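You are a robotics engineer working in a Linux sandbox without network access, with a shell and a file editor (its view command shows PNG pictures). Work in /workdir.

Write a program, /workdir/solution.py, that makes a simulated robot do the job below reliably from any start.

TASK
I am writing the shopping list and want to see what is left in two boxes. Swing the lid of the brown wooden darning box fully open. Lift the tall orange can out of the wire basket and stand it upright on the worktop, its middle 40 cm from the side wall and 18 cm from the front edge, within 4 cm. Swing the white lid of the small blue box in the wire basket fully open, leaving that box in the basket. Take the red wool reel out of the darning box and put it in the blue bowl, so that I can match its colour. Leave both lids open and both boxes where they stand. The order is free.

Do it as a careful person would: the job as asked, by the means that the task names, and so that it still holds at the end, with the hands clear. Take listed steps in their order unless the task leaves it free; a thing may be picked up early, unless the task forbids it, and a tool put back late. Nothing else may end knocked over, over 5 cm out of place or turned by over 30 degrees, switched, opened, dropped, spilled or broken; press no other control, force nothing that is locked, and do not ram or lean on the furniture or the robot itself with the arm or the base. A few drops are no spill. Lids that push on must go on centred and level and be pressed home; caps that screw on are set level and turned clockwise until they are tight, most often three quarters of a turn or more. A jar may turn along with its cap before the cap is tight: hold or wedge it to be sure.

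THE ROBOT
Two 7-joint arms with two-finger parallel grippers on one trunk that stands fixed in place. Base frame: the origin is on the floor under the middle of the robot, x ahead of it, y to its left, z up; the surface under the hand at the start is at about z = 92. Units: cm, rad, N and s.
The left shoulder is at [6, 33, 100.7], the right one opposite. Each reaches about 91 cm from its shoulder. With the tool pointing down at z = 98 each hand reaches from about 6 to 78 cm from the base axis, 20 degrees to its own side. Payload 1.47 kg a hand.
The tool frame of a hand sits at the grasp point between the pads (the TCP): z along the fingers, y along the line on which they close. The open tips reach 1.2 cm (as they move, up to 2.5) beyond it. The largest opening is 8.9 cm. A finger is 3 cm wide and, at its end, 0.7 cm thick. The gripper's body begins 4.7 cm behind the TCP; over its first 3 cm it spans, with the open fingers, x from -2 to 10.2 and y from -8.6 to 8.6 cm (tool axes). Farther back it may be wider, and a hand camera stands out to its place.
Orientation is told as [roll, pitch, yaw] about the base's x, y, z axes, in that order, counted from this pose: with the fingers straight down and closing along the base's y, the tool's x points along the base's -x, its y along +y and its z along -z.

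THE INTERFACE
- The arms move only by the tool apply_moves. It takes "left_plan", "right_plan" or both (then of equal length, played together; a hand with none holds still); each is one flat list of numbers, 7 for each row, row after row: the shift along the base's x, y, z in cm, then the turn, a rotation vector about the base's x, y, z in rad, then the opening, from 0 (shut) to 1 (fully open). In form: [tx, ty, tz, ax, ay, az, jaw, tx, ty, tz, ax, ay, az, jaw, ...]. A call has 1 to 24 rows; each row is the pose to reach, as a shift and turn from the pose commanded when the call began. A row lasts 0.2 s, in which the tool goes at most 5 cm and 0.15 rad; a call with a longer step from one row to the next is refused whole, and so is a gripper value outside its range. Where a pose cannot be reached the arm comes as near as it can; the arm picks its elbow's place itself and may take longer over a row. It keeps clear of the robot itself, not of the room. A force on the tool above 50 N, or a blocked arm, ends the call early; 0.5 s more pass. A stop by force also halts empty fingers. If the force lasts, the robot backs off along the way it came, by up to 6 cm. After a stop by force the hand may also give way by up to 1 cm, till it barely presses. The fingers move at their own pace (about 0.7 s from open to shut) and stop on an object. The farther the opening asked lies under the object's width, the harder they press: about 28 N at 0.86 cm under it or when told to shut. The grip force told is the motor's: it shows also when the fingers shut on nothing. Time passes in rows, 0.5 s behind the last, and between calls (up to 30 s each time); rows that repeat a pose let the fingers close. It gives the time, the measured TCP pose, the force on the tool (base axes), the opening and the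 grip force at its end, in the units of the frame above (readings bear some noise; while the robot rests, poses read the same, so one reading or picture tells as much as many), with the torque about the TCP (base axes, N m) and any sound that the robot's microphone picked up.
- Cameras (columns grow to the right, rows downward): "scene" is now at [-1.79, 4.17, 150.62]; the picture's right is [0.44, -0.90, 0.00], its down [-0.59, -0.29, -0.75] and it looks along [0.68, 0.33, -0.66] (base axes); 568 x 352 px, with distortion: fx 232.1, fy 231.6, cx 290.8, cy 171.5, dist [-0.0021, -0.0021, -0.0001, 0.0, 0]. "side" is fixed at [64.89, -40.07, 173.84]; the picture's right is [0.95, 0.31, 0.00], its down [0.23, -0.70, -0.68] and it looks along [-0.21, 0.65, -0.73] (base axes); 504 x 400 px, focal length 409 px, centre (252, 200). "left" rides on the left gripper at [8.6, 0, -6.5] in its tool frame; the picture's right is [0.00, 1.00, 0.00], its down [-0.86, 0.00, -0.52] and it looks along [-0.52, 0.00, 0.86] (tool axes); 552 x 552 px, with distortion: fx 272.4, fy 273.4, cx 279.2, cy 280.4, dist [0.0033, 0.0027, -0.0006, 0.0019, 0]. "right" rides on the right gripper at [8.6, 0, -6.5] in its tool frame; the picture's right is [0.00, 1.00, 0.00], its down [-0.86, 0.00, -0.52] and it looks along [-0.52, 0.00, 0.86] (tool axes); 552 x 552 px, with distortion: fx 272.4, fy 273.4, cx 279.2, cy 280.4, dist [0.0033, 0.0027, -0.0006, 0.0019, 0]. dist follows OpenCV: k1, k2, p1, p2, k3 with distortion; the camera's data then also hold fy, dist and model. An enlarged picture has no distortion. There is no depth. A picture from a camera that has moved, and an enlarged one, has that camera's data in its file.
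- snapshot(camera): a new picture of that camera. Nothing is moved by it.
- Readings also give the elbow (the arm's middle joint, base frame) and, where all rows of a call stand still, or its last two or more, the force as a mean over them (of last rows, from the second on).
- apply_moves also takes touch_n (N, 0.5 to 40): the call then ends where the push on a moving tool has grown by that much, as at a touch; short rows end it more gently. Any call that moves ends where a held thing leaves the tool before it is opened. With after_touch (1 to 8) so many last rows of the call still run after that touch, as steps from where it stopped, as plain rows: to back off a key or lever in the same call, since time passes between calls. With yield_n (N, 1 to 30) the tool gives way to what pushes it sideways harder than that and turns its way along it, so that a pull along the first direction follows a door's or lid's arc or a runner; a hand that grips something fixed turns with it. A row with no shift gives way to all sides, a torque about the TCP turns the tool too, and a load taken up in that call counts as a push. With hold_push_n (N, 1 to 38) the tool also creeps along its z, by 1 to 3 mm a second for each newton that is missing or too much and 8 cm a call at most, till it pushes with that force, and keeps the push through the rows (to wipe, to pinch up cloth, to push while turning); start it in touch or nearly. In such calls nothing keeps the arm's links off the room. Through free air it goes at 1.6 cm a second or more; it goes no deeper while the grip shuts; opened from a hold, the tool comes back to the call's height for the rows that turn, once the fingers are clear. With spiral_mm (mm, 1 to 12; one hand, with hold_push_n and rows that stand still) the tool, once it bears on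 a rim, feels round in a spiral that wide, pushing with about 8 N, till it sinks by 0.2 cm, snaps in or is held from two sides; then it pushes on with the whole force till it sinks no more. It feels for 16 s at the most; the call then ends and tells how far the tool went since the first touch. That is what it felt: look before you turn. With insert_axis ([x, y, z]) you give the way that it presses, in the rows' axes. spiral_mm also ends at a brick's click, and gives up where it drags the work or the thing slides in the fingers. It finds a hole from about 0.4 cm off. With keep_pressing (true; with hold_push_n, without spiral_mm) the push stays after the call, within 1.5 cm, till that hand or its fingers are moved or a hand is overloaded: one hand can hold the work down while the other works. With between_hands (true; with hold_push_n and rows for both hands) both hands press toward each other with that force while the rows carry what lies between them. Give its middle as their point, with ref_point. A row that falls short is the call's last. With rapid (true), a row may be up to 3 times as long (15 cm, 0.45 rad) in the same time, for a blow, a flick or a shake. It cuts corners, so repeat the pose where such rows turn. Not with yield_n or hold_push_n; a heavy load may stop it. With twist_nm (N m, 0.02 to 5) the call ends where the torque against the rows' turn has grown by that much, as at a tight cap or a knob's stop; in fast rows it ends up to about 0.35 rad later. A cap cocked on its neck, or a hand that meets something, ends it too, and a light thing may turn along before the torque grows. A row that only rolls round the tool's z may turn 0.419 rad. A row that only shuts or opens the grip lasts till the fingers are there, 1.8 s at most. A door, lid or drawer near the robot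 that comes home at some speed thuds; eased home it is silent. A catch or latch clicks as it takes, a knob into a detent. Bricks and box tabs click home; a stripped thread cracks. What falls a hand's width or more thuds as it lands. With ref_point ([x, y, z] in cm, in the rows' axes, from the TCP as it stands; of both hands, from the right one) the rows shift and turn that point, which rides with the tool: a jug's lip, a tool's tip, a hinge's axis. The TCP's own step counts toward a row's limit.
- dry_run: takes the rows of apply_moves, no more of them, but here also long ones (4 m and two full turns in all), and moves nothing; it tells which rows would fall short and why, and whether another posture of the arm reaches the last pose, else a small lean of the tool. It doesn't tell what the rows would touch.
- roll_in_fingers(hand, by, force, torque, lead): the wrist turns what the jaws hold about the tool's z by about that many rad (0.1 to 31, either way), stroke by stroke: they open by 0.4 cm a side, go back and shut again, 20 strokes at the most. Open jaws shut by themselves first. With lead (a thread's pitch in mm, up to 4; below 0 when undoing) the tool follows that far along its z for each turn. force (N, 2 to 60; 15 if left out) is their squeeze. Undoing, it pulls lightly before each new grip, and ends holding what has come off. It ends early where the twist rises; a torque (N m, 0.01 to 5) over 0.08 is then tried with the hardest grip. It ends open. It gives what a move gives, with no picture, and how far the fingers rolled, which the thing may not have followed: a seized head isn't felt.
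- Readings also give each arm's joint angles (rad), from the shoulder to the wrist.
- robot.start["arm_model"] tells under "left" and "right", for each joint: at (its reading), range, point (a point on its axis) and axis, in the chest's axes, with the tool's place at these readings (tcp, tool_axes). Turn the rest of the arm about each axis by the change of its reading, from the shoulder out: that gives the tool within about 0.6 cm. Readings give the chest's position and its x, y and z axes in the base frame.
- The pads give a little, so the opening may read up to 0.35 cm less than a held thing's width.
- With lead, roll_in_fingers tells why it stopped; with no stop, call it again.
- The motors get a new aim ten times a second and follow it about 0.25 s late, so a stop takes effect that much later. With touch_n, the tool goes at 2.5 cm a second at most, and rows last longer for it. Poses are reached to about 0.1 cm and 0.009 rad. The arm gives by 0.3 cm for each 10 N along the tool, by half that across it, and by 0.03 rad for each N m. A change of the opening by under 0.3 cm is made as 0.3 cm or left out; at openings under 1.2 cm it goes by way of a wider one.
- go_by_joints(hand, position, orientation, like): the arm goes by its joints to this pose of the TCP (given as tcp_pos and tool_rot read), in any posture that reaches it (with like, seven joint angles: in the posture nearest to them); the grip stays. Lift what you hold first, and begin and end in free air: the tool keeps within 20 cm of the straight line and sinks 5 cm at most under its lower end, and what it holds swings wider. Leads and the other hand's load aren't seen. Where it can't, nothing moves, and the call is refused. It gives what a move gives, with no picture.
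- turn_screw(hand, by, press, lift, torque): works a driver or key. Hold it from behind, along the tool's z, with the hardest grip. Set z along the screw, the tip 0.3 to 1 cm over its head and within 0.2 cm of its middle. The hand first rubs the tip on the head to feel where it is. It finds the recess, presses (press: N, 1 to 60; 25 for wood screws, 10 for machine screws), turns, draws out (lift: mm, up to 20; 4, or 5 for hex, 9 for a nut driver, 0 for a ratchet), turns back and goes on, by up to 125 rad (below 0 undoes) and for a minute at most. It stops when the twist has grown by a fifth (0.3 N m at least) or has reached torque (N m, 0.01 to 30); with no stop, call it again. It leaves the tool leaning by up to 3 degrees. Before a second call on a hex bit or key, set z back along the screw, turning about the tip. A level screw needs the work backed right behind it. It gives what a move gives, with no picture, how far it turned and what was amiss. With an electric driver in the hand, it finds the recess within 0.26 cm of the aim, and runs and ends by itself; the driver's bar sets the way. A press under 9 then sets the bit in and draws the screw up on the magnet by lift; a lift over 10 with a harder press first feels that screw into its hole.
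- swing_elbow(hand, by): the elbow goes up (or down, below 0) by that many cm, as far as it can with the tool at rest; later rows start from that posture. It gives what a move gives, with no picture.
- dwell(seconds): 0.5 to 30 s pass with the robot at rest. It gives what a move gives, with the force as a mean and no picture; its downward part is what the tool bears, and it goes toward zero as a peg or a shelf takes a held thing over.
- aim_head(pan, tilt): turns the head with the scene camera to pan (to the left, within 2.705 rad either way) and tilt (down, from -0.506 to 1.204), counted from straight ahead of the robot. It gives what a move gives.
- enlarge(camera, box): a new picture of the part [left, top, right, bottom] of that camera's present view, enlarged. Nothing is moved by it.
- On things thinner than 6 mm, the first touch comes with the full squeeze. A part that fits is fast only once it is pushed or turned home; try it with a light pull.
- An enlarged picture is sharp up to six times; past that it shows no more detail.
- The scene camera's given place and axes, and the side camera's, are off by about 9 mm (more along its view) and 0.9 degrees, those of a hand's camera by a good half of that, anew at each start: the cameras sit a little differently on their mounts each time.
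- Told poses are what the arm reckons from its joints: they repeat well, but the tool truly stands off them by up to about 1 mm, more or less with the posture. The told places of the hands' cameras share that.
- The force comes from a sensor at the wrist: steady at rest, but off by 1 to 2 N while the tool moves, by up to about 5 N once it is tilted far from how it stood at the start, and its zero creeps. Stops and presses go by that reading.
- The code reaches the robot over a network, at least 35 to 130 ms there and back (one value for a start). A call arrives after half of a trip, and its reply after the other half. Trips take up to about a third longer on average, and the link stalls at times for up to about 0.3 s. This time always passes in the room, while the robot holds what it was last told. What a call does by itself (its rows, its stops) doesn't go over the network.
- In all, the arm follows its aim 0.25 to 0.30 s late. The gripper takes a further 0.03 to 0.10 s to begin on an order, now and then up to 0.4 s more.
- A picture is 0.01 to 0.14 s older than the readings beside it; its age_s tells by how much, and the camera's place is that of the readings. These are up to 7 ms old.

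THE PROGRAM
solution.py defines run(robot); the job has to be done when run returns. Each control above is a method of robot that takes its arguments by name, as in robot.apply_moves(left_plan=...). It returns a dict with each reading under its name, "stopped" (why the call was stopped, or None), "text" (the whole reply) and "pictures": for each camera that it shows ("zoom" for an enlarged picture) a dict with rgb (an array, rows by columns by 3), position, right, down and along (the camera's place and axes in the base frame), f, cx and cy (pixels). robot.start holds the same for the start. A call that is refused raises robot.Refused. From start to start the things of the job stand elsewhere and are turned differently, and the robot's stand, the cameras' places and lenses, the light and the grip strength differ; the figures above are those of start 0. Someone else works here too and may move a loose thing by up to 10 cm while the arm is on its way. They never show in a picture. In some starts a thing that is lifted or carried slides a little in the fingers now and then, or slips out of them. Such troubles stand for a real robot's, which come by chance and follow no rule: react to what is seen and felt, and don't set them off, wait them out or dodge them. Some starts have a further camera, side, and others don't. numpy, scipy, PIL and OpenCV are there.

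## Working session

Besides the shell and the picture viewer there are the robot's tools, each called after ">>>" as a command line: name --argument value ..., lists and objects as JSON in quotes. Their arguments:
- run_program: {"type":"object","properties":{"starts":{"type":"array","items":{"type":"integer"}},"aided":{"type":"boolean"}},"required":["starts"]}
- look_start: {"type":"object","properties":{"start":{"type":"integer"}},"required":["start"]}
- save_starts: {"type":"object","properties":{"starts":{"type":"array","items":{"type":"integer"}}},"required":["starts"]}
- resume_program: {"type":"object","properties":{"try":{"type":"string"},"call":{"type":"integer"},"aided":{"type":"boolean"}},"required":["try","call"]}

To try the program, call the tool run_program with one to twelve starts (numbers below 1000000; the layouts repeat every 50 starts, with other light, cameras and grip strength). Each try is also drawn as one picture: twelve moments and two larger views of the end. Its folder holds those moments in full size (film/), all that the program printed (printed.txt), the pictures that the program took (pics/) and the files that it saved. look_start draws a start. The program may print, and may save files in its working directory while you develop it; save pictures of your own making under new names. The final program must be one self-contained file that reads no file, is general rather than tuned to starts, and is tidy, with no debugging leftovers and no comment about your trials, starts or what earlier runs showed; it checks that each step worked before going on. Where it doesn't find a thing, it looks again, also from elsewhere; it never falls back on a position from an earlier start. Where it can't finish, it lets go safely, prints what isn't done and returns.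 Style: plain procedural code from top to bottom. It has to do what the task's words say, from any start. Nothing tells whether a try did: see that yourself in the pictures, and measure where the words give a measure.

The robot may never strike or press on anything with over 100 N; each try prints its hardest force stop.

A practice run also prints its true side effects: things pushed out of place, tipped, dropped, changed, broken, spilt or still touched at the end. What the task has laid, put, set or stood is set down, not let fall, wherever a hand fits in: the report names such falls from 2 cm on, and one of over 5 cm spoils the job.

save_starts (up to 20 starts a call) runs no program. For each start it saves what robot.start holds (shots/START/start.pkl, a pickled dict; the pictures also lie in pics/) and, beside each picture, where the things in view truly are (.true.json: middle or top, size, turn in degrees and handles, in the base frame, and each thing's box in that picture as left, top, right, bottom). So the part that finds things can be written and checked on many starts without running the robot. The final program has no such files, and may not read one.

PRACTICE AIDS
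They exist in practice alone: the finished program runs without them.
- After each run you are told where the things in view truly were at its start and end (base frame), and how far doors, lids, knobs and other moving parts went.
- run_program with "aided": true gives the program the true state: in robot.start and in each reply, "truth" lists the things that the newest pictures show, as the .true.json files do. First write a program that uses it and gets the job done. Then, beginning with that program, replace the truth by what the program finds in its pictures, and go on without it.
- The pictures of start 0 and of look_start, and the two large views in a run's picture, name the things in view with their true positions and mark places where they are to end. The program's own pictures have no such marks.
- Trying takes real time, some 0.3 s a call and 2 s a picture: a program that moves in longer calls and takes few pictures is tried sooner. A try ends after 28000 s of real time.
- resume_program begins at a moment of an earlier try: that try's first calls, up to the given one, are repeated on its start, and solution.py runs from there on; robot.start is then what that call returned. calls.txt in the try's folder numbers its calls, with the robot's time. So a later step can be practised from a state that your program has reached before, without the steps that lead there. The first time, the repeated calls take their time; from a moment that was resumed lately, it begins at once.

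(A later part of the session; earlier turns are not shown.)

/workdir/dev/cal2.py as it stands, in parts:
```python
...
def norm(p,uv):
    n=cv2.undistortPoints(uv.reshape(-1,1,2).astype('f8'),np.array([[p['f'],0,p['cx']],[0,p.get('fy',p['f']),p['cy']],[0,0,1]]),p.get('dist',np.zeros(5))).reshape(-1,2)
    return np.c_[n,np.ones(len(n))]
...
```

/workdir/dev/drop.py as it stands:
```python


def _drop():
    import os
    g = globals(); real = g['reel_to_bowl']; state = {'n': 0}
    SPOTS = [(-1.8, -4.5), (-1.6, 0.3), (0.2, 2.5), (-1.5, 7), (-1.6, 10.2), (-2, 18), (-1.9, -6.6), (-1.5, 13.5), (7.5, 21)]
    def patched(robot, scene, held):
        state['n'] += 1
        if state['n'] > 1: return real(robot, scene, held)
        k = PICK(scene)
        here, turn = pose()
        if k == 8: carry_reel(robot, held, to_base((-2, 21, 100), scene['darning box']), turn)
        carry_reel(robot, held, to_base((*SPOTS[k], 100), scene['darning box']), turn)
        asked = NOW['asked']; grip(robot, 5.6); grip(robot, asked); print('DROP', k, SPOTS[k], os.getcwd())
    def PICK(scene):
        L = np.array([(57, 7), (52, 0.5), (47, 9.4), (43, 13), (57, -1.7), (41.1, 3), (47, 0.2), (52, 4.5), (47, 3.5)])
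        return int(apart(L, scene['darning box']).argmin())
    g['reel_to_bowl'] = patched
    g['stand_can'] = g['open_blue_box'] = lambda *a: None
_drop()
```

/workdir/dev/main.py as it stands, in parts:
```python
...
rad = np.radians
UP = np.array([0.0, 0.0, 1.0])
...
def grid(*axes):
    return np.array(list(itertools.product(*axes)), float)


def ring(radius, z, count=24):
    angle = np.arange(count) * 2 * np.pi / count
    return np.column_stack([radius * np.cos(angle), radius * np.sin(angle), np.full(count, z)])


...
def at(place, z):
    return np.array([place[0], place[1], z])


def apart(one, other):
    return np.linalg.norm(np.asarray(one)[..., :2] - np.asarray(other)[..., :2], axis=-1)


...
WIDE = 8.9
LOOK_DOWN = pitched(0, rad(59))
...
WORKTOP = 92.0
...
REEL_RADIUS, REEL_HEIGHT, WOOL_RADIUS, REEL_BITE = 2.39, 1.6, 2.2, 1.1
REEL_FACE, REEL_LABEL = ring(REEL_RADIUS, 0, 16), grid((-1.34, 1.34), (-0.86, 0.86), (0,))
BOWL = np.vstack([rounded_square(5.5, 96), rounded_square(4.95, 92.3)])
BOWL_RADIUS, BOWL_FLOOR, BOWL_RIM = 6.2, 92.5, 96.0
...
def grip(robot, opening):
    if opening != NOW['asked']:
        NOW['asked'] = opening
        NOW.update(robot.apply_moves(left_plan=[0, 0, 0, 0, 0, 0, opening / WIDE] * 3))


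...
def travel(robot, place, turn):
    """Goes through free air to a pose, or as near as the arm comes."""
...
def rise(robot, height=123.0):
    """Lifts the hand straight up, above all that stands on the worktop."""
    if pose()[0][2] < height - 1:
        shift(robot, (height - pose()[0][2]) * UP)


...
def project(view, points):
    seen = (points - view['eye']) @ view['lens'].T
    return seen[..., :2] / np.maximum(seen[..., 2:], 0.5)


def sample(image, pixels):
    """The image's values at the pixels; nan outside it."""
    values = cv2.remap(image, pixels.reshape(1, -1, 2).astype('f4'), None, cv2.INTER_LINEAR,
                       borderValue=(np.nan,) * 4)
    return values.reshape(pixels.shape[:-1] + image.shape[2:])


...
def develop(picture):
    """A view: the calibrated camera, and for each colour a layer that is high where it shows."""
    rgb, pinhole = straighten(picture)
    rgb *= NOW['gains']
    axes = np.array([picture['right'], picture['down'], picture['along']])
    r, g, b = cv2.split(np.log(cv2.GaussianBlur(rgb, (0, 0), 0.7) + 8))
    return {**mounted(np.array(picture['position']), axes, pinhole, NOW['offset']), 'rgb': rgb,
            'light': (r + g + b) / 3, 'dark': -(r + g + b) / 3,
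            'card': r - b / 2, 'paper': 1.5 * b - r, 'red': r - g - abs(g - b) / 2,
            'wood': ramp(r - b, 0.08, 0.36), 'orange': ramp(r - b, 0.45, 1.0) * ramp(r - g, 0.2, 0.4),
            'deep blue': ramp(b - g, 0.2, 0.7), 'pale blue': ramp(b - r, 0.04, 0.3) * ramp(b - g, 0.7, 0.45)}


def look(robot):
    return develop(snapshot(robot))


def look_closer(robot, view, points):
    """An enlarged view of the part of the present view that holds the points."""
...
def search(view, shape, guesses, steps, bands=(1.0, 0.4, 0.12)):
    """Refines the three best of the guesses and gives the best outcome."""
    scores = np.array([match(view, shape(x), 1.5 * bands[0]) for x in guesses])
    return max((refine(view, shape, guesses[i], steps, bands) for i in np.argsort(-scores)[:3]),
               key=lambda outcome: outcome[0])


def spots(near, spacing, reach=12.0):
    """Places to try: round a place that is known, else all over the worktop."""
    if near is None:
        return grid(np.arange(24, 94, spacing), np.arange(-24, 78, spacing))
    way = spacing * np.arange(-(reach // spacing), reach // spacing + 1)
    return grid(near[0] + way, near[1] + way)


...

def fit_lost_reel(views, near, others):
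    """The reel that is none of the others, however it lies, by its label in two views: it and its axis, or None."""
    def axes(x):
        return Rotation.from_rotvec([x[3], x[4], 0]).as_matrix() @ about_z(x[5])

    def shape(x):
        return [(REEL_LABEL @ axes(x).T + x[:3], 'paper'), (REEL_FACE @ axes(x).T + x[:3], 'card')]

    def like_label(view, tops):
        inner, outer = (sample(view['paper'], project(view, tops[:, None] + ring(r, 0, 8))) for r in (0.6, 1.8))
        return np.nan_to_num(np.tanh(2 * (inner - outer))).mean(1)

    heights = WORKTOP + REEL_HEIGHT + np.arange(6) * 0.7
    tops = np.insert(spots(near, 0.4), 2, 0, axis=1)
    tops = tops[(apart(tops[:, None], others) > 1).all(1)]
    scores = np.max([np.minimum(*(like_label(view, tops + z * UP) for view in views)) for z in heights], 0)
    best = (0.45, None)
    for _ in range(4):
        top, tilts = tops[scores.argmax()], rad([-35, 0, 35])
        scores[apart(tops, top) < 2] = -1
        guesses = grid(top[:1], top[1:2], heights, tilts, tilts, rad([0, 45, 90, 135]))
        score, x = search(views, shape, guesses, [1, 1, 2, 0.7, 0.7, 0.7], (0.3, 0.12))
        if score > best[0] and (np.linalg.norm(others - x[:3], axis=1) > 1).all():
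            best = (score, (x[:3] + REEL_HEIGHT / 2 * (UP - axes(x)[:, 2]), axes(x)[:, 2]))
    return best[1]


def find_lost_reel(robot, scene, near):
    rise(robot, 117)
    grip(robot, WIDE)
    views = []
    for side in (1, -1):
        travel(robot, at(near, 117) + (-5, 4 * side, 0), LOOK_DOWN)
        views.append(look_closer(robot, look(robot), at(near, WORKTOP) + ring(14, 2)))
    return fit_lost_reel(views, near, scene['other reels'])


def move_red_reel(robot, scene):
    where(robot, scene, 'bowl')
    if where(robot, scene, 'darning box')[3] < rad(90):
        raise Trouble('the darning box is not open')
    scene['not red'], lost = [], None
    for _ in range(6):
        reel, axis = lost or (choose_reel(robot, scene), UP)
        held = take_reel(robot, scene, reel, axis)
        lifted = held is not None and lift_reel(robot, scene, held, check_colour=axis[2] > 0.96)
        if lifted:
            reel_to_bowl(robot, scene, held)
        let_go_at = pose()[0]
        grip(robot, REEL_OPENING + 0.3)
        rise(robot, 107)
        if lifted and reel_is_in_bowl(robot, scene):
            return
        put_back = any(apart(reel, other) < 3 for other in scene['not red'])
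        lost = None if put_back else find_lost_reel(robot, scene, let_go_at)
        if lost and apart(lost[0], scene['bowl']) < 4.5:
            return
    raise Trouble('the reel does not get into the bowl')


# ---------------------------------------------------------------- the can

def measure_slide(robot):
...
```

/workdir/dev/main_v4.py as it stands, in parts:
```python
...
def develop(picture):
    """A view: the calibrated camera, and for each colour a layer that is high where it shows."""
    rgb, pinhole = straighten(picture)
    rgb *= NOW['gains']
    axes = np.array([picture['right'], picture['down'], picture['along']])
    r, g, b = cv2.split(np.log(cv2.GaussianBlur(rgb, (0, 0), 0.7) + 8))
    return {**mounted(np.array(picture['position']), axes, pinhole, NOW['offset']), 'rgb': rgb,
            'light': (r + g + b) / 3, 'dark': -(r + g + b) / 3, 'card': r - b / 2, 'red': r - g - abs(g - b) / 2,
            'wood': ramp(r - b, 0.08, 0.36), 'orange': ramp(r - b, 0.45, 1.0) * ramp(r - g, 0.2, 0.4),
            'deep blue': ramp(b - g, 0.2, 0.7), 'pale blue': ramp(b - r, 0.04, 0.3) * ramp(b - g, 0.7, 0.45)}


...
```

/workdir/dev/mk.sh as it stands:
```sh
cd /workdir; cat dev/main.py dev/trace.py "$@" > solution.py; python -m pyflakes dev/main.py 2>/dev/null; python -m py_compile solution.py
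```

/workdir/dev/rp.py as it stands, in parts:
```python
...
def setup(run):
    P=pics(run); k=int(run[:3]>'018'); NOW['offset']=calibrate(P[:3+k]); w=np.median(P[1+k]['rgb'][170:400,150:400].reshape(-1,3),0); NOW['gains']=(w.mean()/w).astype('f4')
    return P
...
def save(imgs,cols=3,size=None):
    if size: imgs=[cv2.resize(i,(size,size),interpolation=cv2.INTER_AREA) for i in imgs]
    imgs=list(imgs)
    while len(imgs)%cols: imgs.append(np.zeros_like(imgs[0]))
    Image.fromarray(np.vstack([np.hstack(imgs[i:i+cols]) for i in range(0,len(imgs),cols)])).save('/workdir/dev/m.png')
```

View /workdir/dev/m.png

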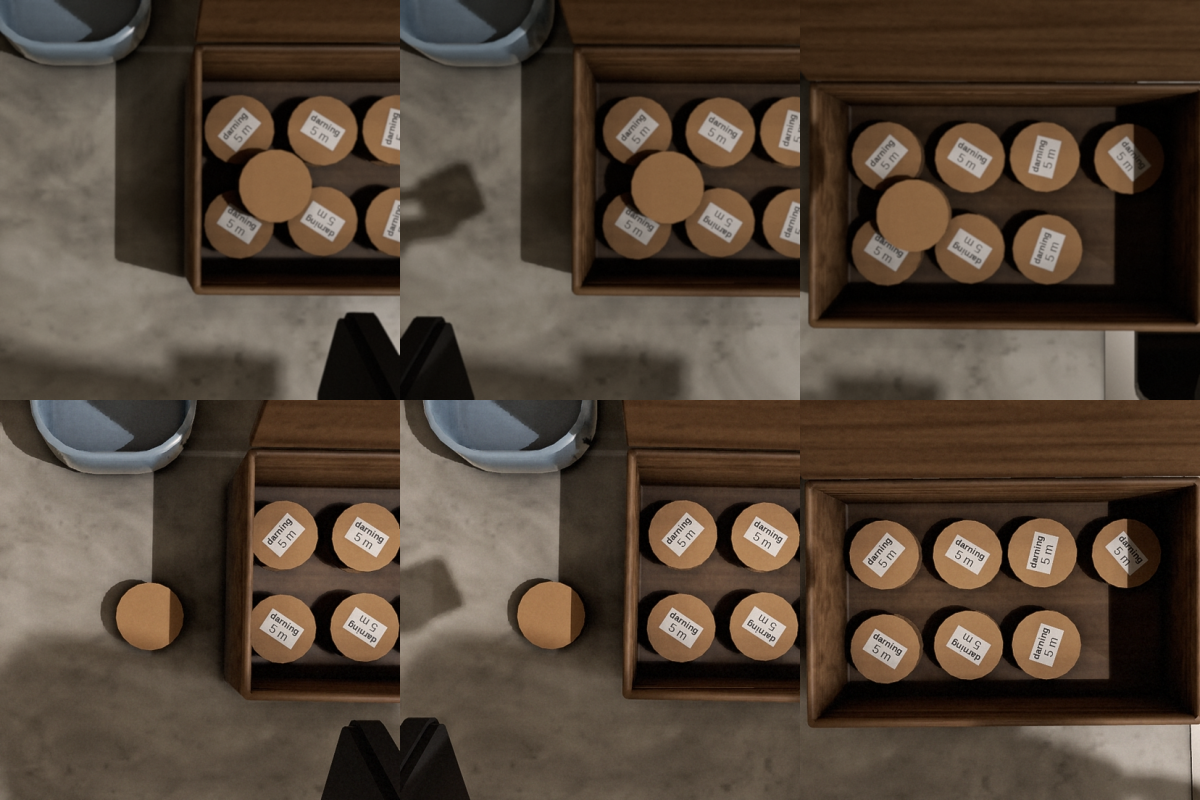

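```bash
cd /workdir/dev; cat > c11.py <<'EOF'
from rp import *
import ast,sys
def fit(views, near, others, lab):
    def axes(x):
        return Rotation.from_rotvec([x[3], x[4], 0]).as_matrix()
    def shape(x):
        return [(REEL_FACE @ axes(x).T + x[:3], 'card')]
    def like(view, tops):
        inner, outer = (sample(view['card'], project(view, tops[:, None] + ring(r, 0, 8))) for r in (1.8, 2.8))
        return np.nan_to_num(np.tanh(2 * (inner - outer))).mean(1)
    heights = WORKTOP + REEL_HEIGHT + np.arange(6) * 0.7
    tops = np.insert(spots(near, 0.4), 2, 0, axis=1)
    tops = tops[(apart(tops[:, None], others) > 1).all(1)]
    scores = np.max([np.minimum(*(like(view, tops + z * UP) for view in views)) for z in heights], 0)
    out=[]
    for _ in range(6):
        top, tilts = tops[scores.argmax()], rad([-35, 0, 35]); c=scores.max()
        scores[apart(tops, top) < 2] = -1
        guesses = grid(top[0]+np.array([-.5,0,.5]), top[1]+np.array([-.5,0,.5]), heights, tilts, tilts)
        score, x = search(views, shape, guesses, [1, 1, 2, 0.7, 0.7], (0.3, 0.12))
        out.append((round(score,2), round(float(c),2), x[:3] + REEL_HEIGHT / 2 * (UP - axes(x)[:, 2]), axes(x)[:, 2], round(np.linalg.norm(others - x[:3], axis=1).min(),1)))
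    return out
for s in (10,3,13,30,33,37):
    P=setup('022_start%d'%s); Z=[develop(p) for p in P if 'zoom' in p['name']][3:5]
    L=open('../runs/022_start%d/trace.txt'%s).read().split('\n')
    reels=np.array(ast.literal_eval([l for l in L if 'find_reels' in l][0].split('-> ')[1].split(' (')[0])); 
    ch=np.array(ast.literal_eval([l for l in L if 'choose_reel' in l][0].split('-> ')[1].split(' (')[0]))
    others=reels[apart(reels,ch)>1]
    i=[k for k,l in enumerate(L) if 'fit_lost' in l][0]; near=np.array(ast.literal_eval(L[i-1].split('travel ')[1].split(' err')[0]))+(5,4,0)
    print(s,L[i])
    for o in fit(Z,near,others,0):
        if o[-1]>1: print('   ',*o)
EOF
python c11.py
```

```text
10 95.2 fit_lost_reel  -> ([54.9, 1.01, 95.32] [0.14, -0.52, 0.84]) (2.5s)
    0.71 0.85 [54.9   1.02 95.44] [ 0.13 -0.52  0.84] 3.8
    0.19 0.55 [53.68  6.02 94.04] [-0.64 -0.1   0.76] 2.1
    0.46 0.52 [54.9   1.15 95.1 ] [0.02 0.04 1.  ] 3.2
3 94.2 fit_lost_reel  -> ([50.34, 0.48, 95.74] [-0.02, 0.01, 1.0]) (2.5s)
    0.6 0.71 [50.34  0.49 95.86] [-0.02  0.03  1.  ] 3.2
    0.2 0.57 [48.53 -5.09 92.59] [-0.56 -0.13  0.82] 3.3
    0.23 0.44 [48.56  4.68 97.36] [-0.83  0.04  0.56] 3.6
    0.28 0.42 [45.28 -9.37 95.91] [-0.89  0.15  0.43] 8.2
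    0.28 0.41 [45.8  -2.15 97.52] [-0.91  0.03  0.41] 5.0
13 96.3 fit_lost_reel  -> ([47.11, 12.0, 95.74] [0.0, 0.0, 1.0]) (2.4s)
    0.62 0.73 [47.11 12.   95.84] [-0.02  0.01  1.  ] 3.5
    0.19 0.41 [48.71  8.18 96.22] [ 0.72 -0.41  0.57] 2.2
    0.14 0.39 [48.14  3.61 94.56] [-0.69 -0.24  0.68] 3.3
    0.11 0.38 [43.3  14.42 96.48] [-0.44  0.09  0.89] 3.4
    0.15 0.35 [47.37  5.47 96.58] [ 0.6  -0.48  0.65] 3.7
30 96.9 fit_lost_reel  -> None (2.5s)
    0.57 0.68 [56.52  4.53 96.11] [-0.05  0.08  1.  ] 3.8
    0.16 0.38 [53.77  3.62 97.25] [-0.73  0.16  0.66] 4.2
    0.23 0.37 [53.81  8.96 96.21] [ 0.29 -0.46  0.84] 2.8
33 90.7 fit_lost_reel  -> ([44.82, -7.37, 95.19] [0.24, -0.25, 0.94]) (2.4s)
    0.77 0.88 [44.83 -7.37 95.23] [ 0.22 -0.25  0.94] 5.1
    0.21 0.46 [43.15 -5.52 94.29] [-0.71 -0.03  0.7 ] 3.0
    0.19 0.44 [ 40.85 -12.63  97.55] [ 0.22 -0.57  0.8 ] 10.7
    0.1 0.4 [47.44 -3.2  97.1 ] [-0.28 -0.71  0.65] 4.2
37 88.5 fit_lost_reel  -> None (2.4s)
    0.76 0.84 [50.38 22.24 93.95] [-0.01 -0.06  1.  ] 9.2
    0.34 0.39 [49.19 14.34 98.78] [0.51 0.38 0.77] 4.8
    0.14 0.39 [52.89 11.19 95.25] [ 0.69 -0.38  0.61] 3.5
    0.15 0.35 [54.1  15.79 93.46] [-0.12 -0.66  0.74] 3.2
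```

```bash
cd /workdir/dev; python - <<'EOF'
s=open('main.py').read()
def rep(a,b,n=1):
    global s
    assert s.count(a)==n,(a,s.count(a))
    s=s.replace(a,b)
rep("REEL_FACE, REEL_LABEL = ring(REEL_RADIUS, 0, 16), grid((-1.34, 1.34), (-0.86, 0.86), (0,))\n","REEL_FACE = ring(REEL_RADIUS, 0, 16)\n")
rep("""            'light': (r + g + b) / 3, 'dark': -(r + g + b) / 3,
            'card': r - b / 2, 'paper': 1.5 * b - r, 'red': r - g - abs(g - b) / 2,
""","""            'light': (r + g + b) / 3, 'dark': -(r + g + b) / 3, 'card': r - b / 2, 'red': r - g - abs(g - b) / 2,
""")
a=s.index("def fit_lost_reel("); b=s.index("def move_red_reel(")
s=s[:a]+'''def find_lost_reel(robot, scene, near):
    """The reel that was lost near this place, however it lies, from two views: it and its axis, or None."""
    def axes(x):
        return Rotation.from_rotvec([x[3], x[4], 0]).as_matrix()

    def shape(x):
        return [(REEL_FACE @ axes(x).T + x[:3], 'card')]

    def like_face(view, tops):
        inner, outer = (sample(view['card'], project(view, tops[:, None] + ring(r, 0, 8))) for r in (1.8, 2.8))
        return np.nan_to_num(np.tanh(2 * (inner - outer))).mean(1)

    rise(robot, 117)
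    grip(robot, WIDE)
    views, others = [], scene['other reels']
    for side in (1, -1):
        travel(robot, at(near, 117) + (-5, 4 * side, 0), LOOK_DOWN)
        views.append(look_closer(robot, look(robot), at(near, WORKTOP) + ring(14, 2)))
    heights, tilts = WORKTOP + REEL_HEIGHT + 0.7 * np.arange(6), rad([-35, 0, 35])
    tops = np.insert(spots(near, 0.4), 2, 0, axis=1)
    tops = tops[(apart(tops[:, None], others) > 1).all(1)]
    scores = np.max([np.minimum(*(like_face(view, tops + z * UP) for view in views)) for z in heights], 0)
    best = (0.4, None)
    for _ in range(6):
        top = tops[scores.argmax()]
        scores[apart(tops, top) < 2] = -1
        guesses = grid(top[0] + np.arange(-1, 2) / 2, top[1] + np.arange(-1, 2) / 2, heights, tilts, tilts)
        score, x = search(views, shape, guesses, [1, 1, 2, 0.7, 0.7], (0.3, 0.12))
        if score > best[0] and (np.linalg.norm(others - x[:3], axis=1) > 1).all():
            axis = axes(x)[:, 2]
            best = (score, (x[:3] + REEL_HEIGHT / 2 * (UP - axis), axis))
    return best[1]


'''+s[b:]
open('main.py','w').write(s)
EOF
sed -i "s/fit_lost_reel/find_lost_reel/" trace.py; sh mk.sh dev/drop.py
```

```text
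(no output)
```

>>> run_program --starts '[30,37,39,19]'

```text
start 30: the program ran to its end; ended at 122 s after 79 calls; force stops 0; side effects: reel tipped; darning wool reel was let fall 4 cm into its place; picture: runs/023_start30/film.png
truly, at the start (base frame, cm): darning box lid middle [56.6, -1.7, 99.4], turned to -0.0 degrees (shut 0.0, open 105.0); deodorant can middle [84.6, 42.4, 102.5], turned -40.0 degrees; corner worktop top [55.0, 20.0, 92.0], turned -90.0 degrees; cotton bud box lid middle [77.1, 49.2, 99.9], turned to 24.3 degrees (shut 0.0, open 110.0); wool bowl top [71.0, 18.3, 92.5], turned -90.0 degrees; darning box middle [57.0, -1.7, 95.5], turned -90.0 degrees
truly, at the end (base frame, cm): darning box lid middle [67.0, -1.8, 106.7], turned to 105.0 degrees (shut 0.0, open 105.0); deodorant can middle [84.6, 42.4, 102.5], turned -40.0 degrees; corner worktop top [55.0, 20.0, 92.0], turned -90.0 degrees; cotton bud box lid middle [77.1, 49.2, 99.9], turned to 24.3 degrees (shut 0.0, open 110.0); darning wool reel middle [56.6, 4.1, 94.8], turned -133.0 degrees; wool bowl top [71.0, 18.3, 92.5], turned -90.0 degrees; darning box middle [57.2, -1.7, 95.5], turned -90.0 degrees; darning wool reel middle [54.1, 0.8, 93.3], turned 57.0 degrees; darning wool reel middle [54.0, -4.4, 93.3], turned -18.0 degrees; darning wool reel middle [60.4, 0.9, 93.3], turned -122.0 degrees; darning wool reel middle [60.5, -4.3, 93.3], turned -14.0 degrees; darning wool reel middle [53.9, 6.7, 93.3], turned -123.0 degrees; darning wool reel middle [60.5, 6.7, 93.3], turned -41.0 degrees; darning wool reel middle [60.3, -10.2, 93.3], turned -140.0 degrees; hand soap bottle pump middle [90.2, 2.3, 108.4], slid to -0.0 (shut 0.0, open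 1.3); china duck middle [82.0, -3.9, 98.5], turned -50.0 degrees
truly, parts that move: darning box lid turns from 0 (shut) to 105 (open) degrees: -0 at the start, -0 to 105 on the way, 105 at the end; cotton bud box lid turns from 0 (shut) to 110 (open) degrees: 24.3 at the start, 24.3 to 24.3 on the way, 24.3 at the end; deodorant can button slides from 0 (shut) to 3 (open) mm: -0 at the start, -0 to -0 on the way, -0 at the end; hand soap bottle pump slides from 0 (shut) to 13 (open) mm: -0 at the start, -0 to -0 on the way, -0 at the end; tap lever turns from 0 (shut) to 28 (open) degrees: -0 at the start, -0 to -0 on the way, -0 at the end; tap spout turns from 0 (shut) to -70 (open) degrees: 0 at the start, 0 to 0 on the way, 0 at the end; air freshener can button slides from 0 (shut) to 3 (open) mm: -0 at the start, -0 to -0 on the way, -0 at the end
DROP 4 (-1.6, 10.2) /workdir/runs/023_start30
Not done: the red reel is not in the bowl: there is no room for the fingers round the reel

start 37: the program ran to its end; ended at 131 s after 91 calls; force stops 0; side effects: reel tipped; picture: runs/023_start37/film.png
truly, at the start (base frame, cm): darning box lid middle [51.6, 4.5, 99.4], turned to -0.0 degrees (shut 0.0, open 105.0); deodorant can middle [79.6, 48.6, 102.5], turned -40.0 degrees; corner worktop top [50.0, 20.0, 92.0], turned -90.0 degrees; cotton bud box lid middle [72.1, 55.4, 99.9], turned to 24.3 degrees (shut 0.0, open 110.0); wool bowl top [66.0, 24.5, 92.5], turned -90.0 degrees; darning box middle [52.0, 4.5, 95.5], turned -90.0 degrees
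truly, at the end (base frame, cm): darning box lid middle [62.0, 4.4, 106.7], turned to 105.0 degrees (shut 0.0, open 105.0); deodorant can middle [79.6, 48.6, 102.5], turned -40.0 degrees; corner worktop top [50.0, 20.0, 92.0], turned -90.0 degrees; cotton bud box lid middle [72.1, 55.4, 99.9], turned to 24.3 degrees (shut 0.0, open 110.0); darning wool reel middle [66.3, 24.6, 93.3], turned 24.0 degrees; wool bowl top [66.0, 24.5, 92.5], turned -90.0 degrees; darning box middle [52.2, 4.5, 95.5], turned -90.0 degrees; darning wool reel middle [49.1, 7.0, 93.3], turned 58.0 degrees; darning wool reel middle [49.1, 1.6, 93.3], turned -19.0 degrees; darning wool reel middle [55.4, 7.0, 93.3], turned -122.0 degrees; darning wool reel middle [55.5, 1.9, 93.3], turned -14.0 degrees; darning wool reel middle [48.9, 12.8, 93.3], turned -123.0 degrees; darning wool reel middle [55.4, 12.8, 93.3], turned -41.0 degrees; darning wool reel middle [55.4, -4.0, 93.3], turned -140.0 degrees; hand soap bottle pump middle [85.2, 2.3, 108.4], slid to -0.0 (shut 0.0, open 1.3); china duck middle [77.0, -3.9, 98.5], turned -50.0 degrees
truly, parts that move: darning box lid turns from 0 (shut) to 105 (open) degrees: -0 at the start, -0 to 105 on the way, 105 at the end; cotton bud box lid turns from 0 (shut) to 110 (open) degrees: 24.3 at the start, 24.3 to 24.3 on the way, 24.3 at the end; deodorant can button slides from 0 (shut) to 3 (open) mm: -0 at the start, -0 to -0 on the way, -0 at the end; hand soap bottle pump slides from 0 (shut) to 13 (open) mm: -0 at the start, -0 to -0 on the way, -0 at the end; air freshener can button slides from 0 (shut) to 3 (open) mm: -0 at the start, -0 to -0 on the way, -0 at the end
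DROP 7 (-1.5, 13.5) /workdir/runs/023_start37
Done.

start 39: the program ran to its end; ended at 99 s after 69 calls; force stops 0; side effects: reel tipped; reel was dropped, not set down; darning wool reel was let fall 7 cm into its place; picture: runs/023_start39/film.png
truly, at the start (base frame, cm): darning box lid middle [46.6, 3.5, 99.4], turned to -0.0 degrees (shut 0.0, open 105.0); deodorant can middle [74.6, 47.6, 102.5], turned -40.0 degrees; corner worktop top [45.0, 25.0, 92.0], turned -90.0 degrees; cotton bud box lid middle [67.1, 54.4, 99.9], turned to 24.3 degrees (shut 0.0, open 110.0); wool bowl top [61.0, 23.5, 92.5], turned -90.0 degrees; darning box middle [47.0, 3.5, 95.5], turned -90.0 degrees
truly, at the end (base frame, cm): darning box lid middle [57.0, 3.5, 106.7], turned to 105.0 degrees (shut 0.0, open 105.0); deodorant can middle [74.6, 47.6, 102.5], turned -40.0 degrees; corner worktop top [45.0, 25.0, 92.0], turned -90.0 degrees; cotton bud box lid middle [67.1, 54.4, 99.9], turned to 24.3 degrees (shut 0.0, open 110.0); darning wool reel middle [54.2, 25.0, 94.3], turned 93.0 degrees; wool bowl top [61.0, 23.5, 92.5], turned -90.0 degrees; darning box middle [47.2, 3.5, 95.5], turned -90.0 degrees; darning wool reel middle [44.1, 6.1, 93.3], turned 58.0 degrees; darning wool reel middle [44.0, 0.7, 93.3], turned -19.0 degrees; darning wool reel middle [50.4, 6.1, 93.3], turned -122.0 degrees; darning wool reel middle [50.4, 0.9, 93.3], turned -14.0 degrees; darning wool reel middle [43.9, 11.9, 93.3], turned -123.0 degrees; darning wool reel middle [50.4, 11.8, 93.3], turned -41.0 degrees; darning wool reel middle [50.3, -5.0, 93.3], turned -140.0 degrees; hand soap bottle pump middle [80.2, 7.3, 108.4], slid to -0.0 (shut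 0.0, open 1.3); china duck middle [72.0, 1.1, 98.5], turned -50.0 degrees
truly, parts that move: darning box lid turns from 0 (shut) to 105 (open) degrees: -0 at the start, -0 to 105 on the way, 105 at the end; cotton bud box lid turns from 0 (shut) to 110 (open) degrees: 24.3 at the start, 24.3 to 24.3 on the way, 24.3 at the end; deodorant can button slides from 0 (shut) to 3 (open) mm: -0 at the start, -0 to -0 on the way, -0 at the end; air freshener can button slides from 0 (shut) to 3 (open) mm: -0 at the start, -0 to -0 on the way, -0 at the end; hand soap bottle pump slides from 0 (shut) to 13 (open) mm: -0 at the start, -0 to -0 on the way, -0 at the end; tap lever turns from 0 (shut) to 28 (open) degrees: -0 at the start, -0 to -0 on the way, -0 at the end; tap spout turns from 0 (shut) to -70 (open) degrees: 0 at the start, 0 to 0 on the way, 0 at the end
DROP 8 (7.5, 21) /workdir/runs/023_start39
Not done: the red reel is not in the bowl: there is no room for the fingers round the reel

start 19: the program ran to its end; ended at 122 s after 92 calls; force stops 0; side effects: none; picture: runs/023_start19/film.png
truly, at the start (base frame, cm): darning box lid middle [42.6, 13.0, 99.4], turned to -0.0 degrees (shut 0.0, open 105.0); deodorant can middle [70.6, 57.1, 102.5], turned -40.0 degrees; corner worktop top [45.0, 25.0, 92.0], turned -90.0 degrees; cotton bud box lid middle [63.1, 63.9, 99.9], turned to 24.3 degrees (shut 0.0, open 110.0); wool bowl top [57.0, 33.0, 92.5], turned -90.0 degrees; darning box middle [43.0, 13.0, 95.5], turned -90.0 degrees
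truly, at the end (base frame, cm): darning box lid middle [52.9, 13.0, 106.7], turned to 105.0 degrees (shut 0.0, open 105.0); deodorant can middle [70.6, 57.1, 102.5], turned -40.0 degrees; corner worktop top [45.0, 25.0, 92.0], turned -90.0 degrees; cotton bud box lid middle [63.1, 63.9, 99.9], turned to 24.3 degrees (shut 0.0, open 110.0); darning wool reel middle [57.0, 33.1, 93.3], turned -98.0 degrees; wool bowl top [57.0, 33.0, 92.5], turned -90.0 degrees; darning box middle [43.1, 13.0, 95.5], turned -90.0 degrees; darning wool reel middle [40.0, 15.5, 93.3], turned 58.0 degrees; darning wool reel middle [40.0, 10.1, 93.3], turned -19.0 degrees; darning wool reel middle [46.3, 15.6, 93.3], turned -122.0 degrees; darning wool reel middle [46.4, 10.4, 93.3], turned -14.0 degrees; darning wool reel middle [39.9, 21.4, 93.3], turned -124.0 degrees; darning wool reel middle [46.3, 21.3, 93.3], turned -41.0 degrees; darning wool reel middle [46.2, 4.5, 93.3], turned -140.0 degrees; wool bowl middle [57.0, 33.0, 94.0], turned -90.0 degrees; hand soap bottle pump middle [80.2, 7.3, 108.4], slid to -0.0 (shut 0.0, open 1.3)
truly, parts that move: darning box lid turns from 0 (shut) to 105 (open) degrees: -0 at the start, -0 to 105 on the way, 105 at the end; cotton bud box lid turns from 0 (shut) to 110 (open) degrees: 24.3 at the start, 24.3 to 24.3 on the way, 24.3 at the end; deodorant can button slides from 0 (shut) to 3 (open) mm: -0 at the start, -0 to -0 on the way, -0 at the end; air freshener can button slides from 0 (shut) to 3 (open) mm: -0 at the start, -0 to -0 on the way, -0 at the end; hand soap bottle pump slides from 0 (shut) to 13 (open) mm: -0 at the start, -0 to -0 on the way, -0 at the end
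DROP 3 (-1.5, 7) /workdir/runs/023_start19
Done.
```

```bash
cd /workdir; for s in 30 39; do grep -A4 find_lost runs/023_start$s/trace.txt | cut -c1-200; done
```

```text
114.4 find_lost_reel  -> ([53.83, -3.54, 93.19] [0.11, -0.52, 0.85]) (2.1s)
114.4 plan_grasp [53.83, -3.54, 93.19] -> (-1.10 [54.06, -3.52, 94.25] [-0.1, -0.01, -0.99]) 
118.1 move [46.89, 4.73, 123.84] -> True  F [-0.1, -0.4, -1.2] w 8.89  
119.3 travel [54.33, -1.53, 121.0] err 0.05 q [ 0.7  0.1  0.   1.4 -0.4  1.3  0.8] elbow [ 13.  27. 129.] 
119.3 find darning box -> (1.56 [57.55, -1.51, -0.01, 1.82]) (1.0s)
90.8 find_lost_reel  -> ([54.95, 24.84, 94.3] [-0.92, 0.03, 0.39]) (2.1s)
90.8 plan_grasp [54.95, 24.84, 94.3] -> (-0.62 [54.54, 24.8, 95.37] [0.01, 0.05, -1.0]) 
94.6 move [45.72, 20.95, 123.86] -> True  F [-0.9, 0.1, 0.0] w 8.88  
96.2 travel [41.18, 3.51, 122.0] err 0.09 q [ 0.8 -0.3  0.   1.8 -0.4  1.3  0.9] elbow [  3.  36. 130.] 
97.2 move [44.18, 3.51, 121.0] -> True  F [-0.8, 0.0, 0.1] w 8.88  
```

```bash
cd /workdir; tail -n +48 runs/023_start30/trace.txt | cut -c1-180; cd dev; cat > c10.py <<'EOF'
from rp import *
im=[]
P=setup('023_start30'); print([p['name'] for p in P])
im=[cv2.resize(p['rgb'],(400,400),interpolation=cv2.INTER_AREA) for p in P[-7:-1]]
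save(im,3)
EOF
python c10.py
```

```text
66.1 find_reels  -> [[60.28, -10.15, 94.1], [60.43, -4.31, 94.1], [55.24, -9.46, 94.1], [60.49, 6.51, 94.1], [60.33, 0.8, 94.1], [54.03, 0.83, 94.1], [54.05, -4.48, 94.1], [53.82, 
66.1 plan_grasp [55.24, -9.46, 94.1] -> (-0.05 [55.2, -9.01, 95.16] [-0.09, -0.06, -0.99]) 
66.1 roomier_spot [55.24, -9.46, 94.1] -> [55.44, -9.06, 94.1] (1.1s)
66.1 plan_grasp [55.44, -9.06, 94.1] -> (0.25 [55.36, -8.61, 95.16] [-0.08, -0.07, -0.99]) 
69.0 move [55.46, -9.02, 103.83] -> True  F [-0.4, -0.2, 0.5] w 8.89  
72.3 move [55.46, -9.02, 96.83] -> True  F [-0.1, -0.1, 0.1] w 0.0  
78.7 move [55.78, -8.53, 103.54] -> True  F [-0.2, 0.7, 0.1] w 0.0  
80.6 travel [52.33, -5.65, 106.0] err 0.05 q [ 0.6  0.1  0.   1.8  0.1  0.8 -0.3] elbow [ 13.  28. 129.] 
82.5 find_reels  -> [[60.3, -10.19, 94.1], [55.5, -8.89, 94.1], [60.43, -4.31, 94.1], [53.98, -4.27, 94.1], [53.98, 0.82, 94.1], [60.37, 0.75, 94.1], [53.81, 6.56, 94.1], [60.56, 6
82.5 plan_grasp [55.5, -8.89, 94.1] -> (0.15 [55.68, -8.74, 95.16] [-0.08, -0.07, -0.99]) 
82.5 plan_grasp [55.5, -8.89, 94.1] -> (0.15 [55.68, -8.74, 95.16] [-0.08, -0.07, -0.99]) 
85.1 move [56.24, -8.27, 102.13] -> True  F [0.0, -0.1, 0.1] w 8.89  
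89.0 move [55.84, -8.61, 97.15] -> True  F [-0.2, -0.1, 0.0] w 5.5  
90.9 move [55.68, -8.74, 95.16] -> True  F [-0.1, -0.1, 0.1] w 5.5  
92.4 take_reel  -> [0.01, -0.07, 2.66] (3.2s)
93.5 move [55.9, -8.54, 98.13] -> True  F [-0.1, -0.3, 0.0] w 4.88  
95.0 move [55.9, -8.54, 102.65] -> True  F [-0.2, 0.0, -0.1] w 4.8  
97.0 move [55.94, 8.79, 102.65] -> True  F [-0.8, -0.1, 0.1] w 4.8  
102.4 move [55.96, 8.76, 107.0] -> True  F [-0.4, -0.3, -0.1] w 5.77  
104.1 move [55.91, 8.79, 123.0] -> False  F [-0.2, -0.2, -0.2] w 5.77  
106.6 travel [64.07, 21.19, 122.0] err 0.06 q [ 0.4  0.4 -0.   0.9 -0.4  1.7  1.1] elbow [ 21.  27. 126.] 
107.9 travel [67.07, 21.19, 112.0] err 0.04 q [ 0.4  0.4 -0.   1.2 -0.4  1.4  1.2] elbow [ 20.  28. 126.] 
109.6 find bowl -> (2.77 [71.0, 18.44, -0.01]) 
109.6 find_reels  -> [] 
110.9 move [67.09, 21.19, 117.0] -> True  F [0.3, -0.3, -0.9] w 8.89  
112.8 travel [50.96, 12.76, 117.0] err 0.05 q [ 0.5 -0.3  0.   2.  -0.3  1.   0.6] elbow [  3.  35. 130.] 
114.4 move [50.96, 4.76, 117.0] -> True  F [-0.1, -0.1, -0.7] w 8.89  
114.4 travel [50.96, 4.76, 117.0] err 0.05 q [ 0.6 -0.1  0.1  1.8 -0.4  1.1  0.8] elbow [  7.  32. 130.] 
114.4 find_lost_reel  -> ([53.83, -3.54, 93.19] [0.11, -0.52, 0.85]) (2.1s)
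114.4 plan_grasp [53.83, -3.54, 93.19] -> (-1.10 [54.06, -3.52, 94.25] [-0.1, -0.01, -0.99]) 
118.1 move [46.89, 4.73, 123.84] -> True  F [-0.1, -0.4, -1.2] w 8.89  
119.3 travel [54.33, -1.53, 121.0] err 0.05 q [ 0.7  0.1  0.   1.4 -0.4  1.3  0.8] elbow [ 13.  27. 129.] 
119.3 find darning box -> (1.56 [57.55, -1.51, -0.01, 1.82]) (1.0s)
121.6 move [54.35, -1.5, 126.0] -> True  F [-0.4, -0.4, -1.2] w 8.89  
['003_left', '006_left', '008_left', '010_left', '014_left', '026_left', '028_left', '029_zoom', '032_left', '033_zoom', '035_left', '036_zoom', '039_left', '051_left', '063_left', '073_left', '085_left', '089_left', '090_zoom', '092_left', '093_zoom', '097_left']
```

View /workdir/dev/m.png

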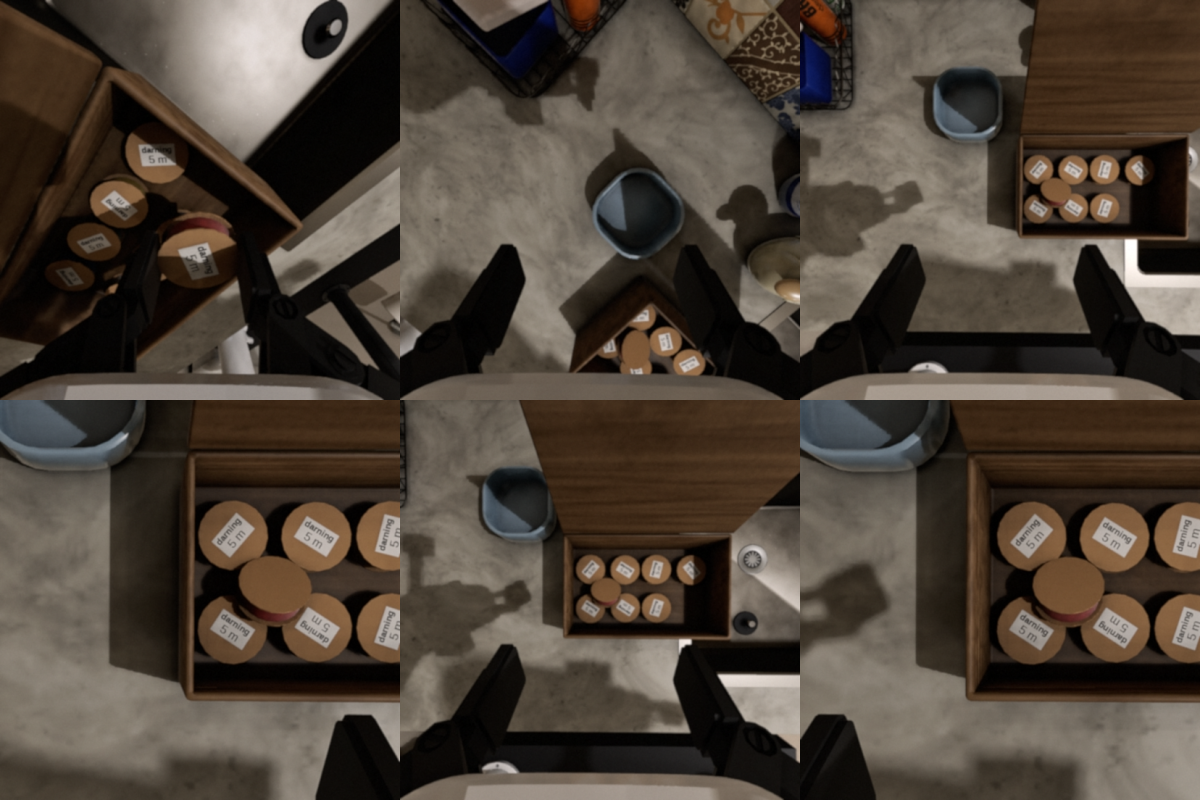

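```bash
cd /workdir/dev; sed -i "s/np.linalg.norm(others - x\[:3\], axis=1) > 1).all()/np.linalg.norm(others - x[:3], axis=1) > 1.4).all()/" main.py; python - <<'EOF'
s=open('c11.py').read()
s=s.replace("for s in (10,3,13,30,33,37):","for s in (30,39,19):").replace("022_start","023_start").replace("'fit_lost'","'find_lost'")
open('c11.py','w').write(s)
EOF
python c11.py
```

```text
30 114.4 find_lost_reel  -> ([53.83, -3.54, 93.19] [0.11, -0.52, 0.85]) (2.1s)
    0.39 0.58 [56.64  4.09 95.78] [0.54 0.03 0.84] 4.3
    0.4 0.47 [53.83 -3.54 93.19] [ 0.11 -0.52  0.85] 1.2
    0.18 0.44 [53.61  3.71 96.13] [-0.77  0.14  0.62] 3.5
    0.26 0.39 [53.4   7.87 99.4 ] [0.67 0.11 0.73] 5.2
    0.31 0.38 [51.18  6.92 99.54] [-0.91 -0.02  0.41] 6.1
39 90.8 find_lost_reel  -> ([54.95, 24.84, 94.3] [-0.92, 0.03, 0.39]) (2.1s)
    0.44 0.38 [54.95 24.84 94.3 ] [-0.92  0.03  0.39] 13.6
    0.12 0.35 [48.37 13.22 94.4 ] [0.66 0.33 0.67] 2.3
    0.17 0.33 [54.07 22.84 93.32] [-0.19 -0.6   0.78] 11.1
    0.13 0.29 [55.78 25.01 95.07] [-0.31  0.12  0.94] 14.3
    0.16 0.29 [57.83 25.57 91.84] [ 0.07 -0.13  0.99] 15.7
    0.17 0.26 [51.4  14.43 96.68] [-0.55 -0.61  0.57] 3.1
19 86.9 find_lost_reel  -> ([41.38, 19.67, 95.96] [-0.02, 0.01, 1.0]) (2.1s)
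    0.76 0.74 [41.38 19.67 95.96] [-0.02  0.01  1.  ] 2.9
    0.13 0.49 [44.19 12.97 93.81] [-0.14 -0.31  0.94] 3.3
    0.11 0.44 [49.72  9.93 96.47] [-0.71  0.3   0.64] 3.5
    0.16 0.41 [42.08 12.48 93.61] [ 0.46 -0.5   0.73] 3.2
```

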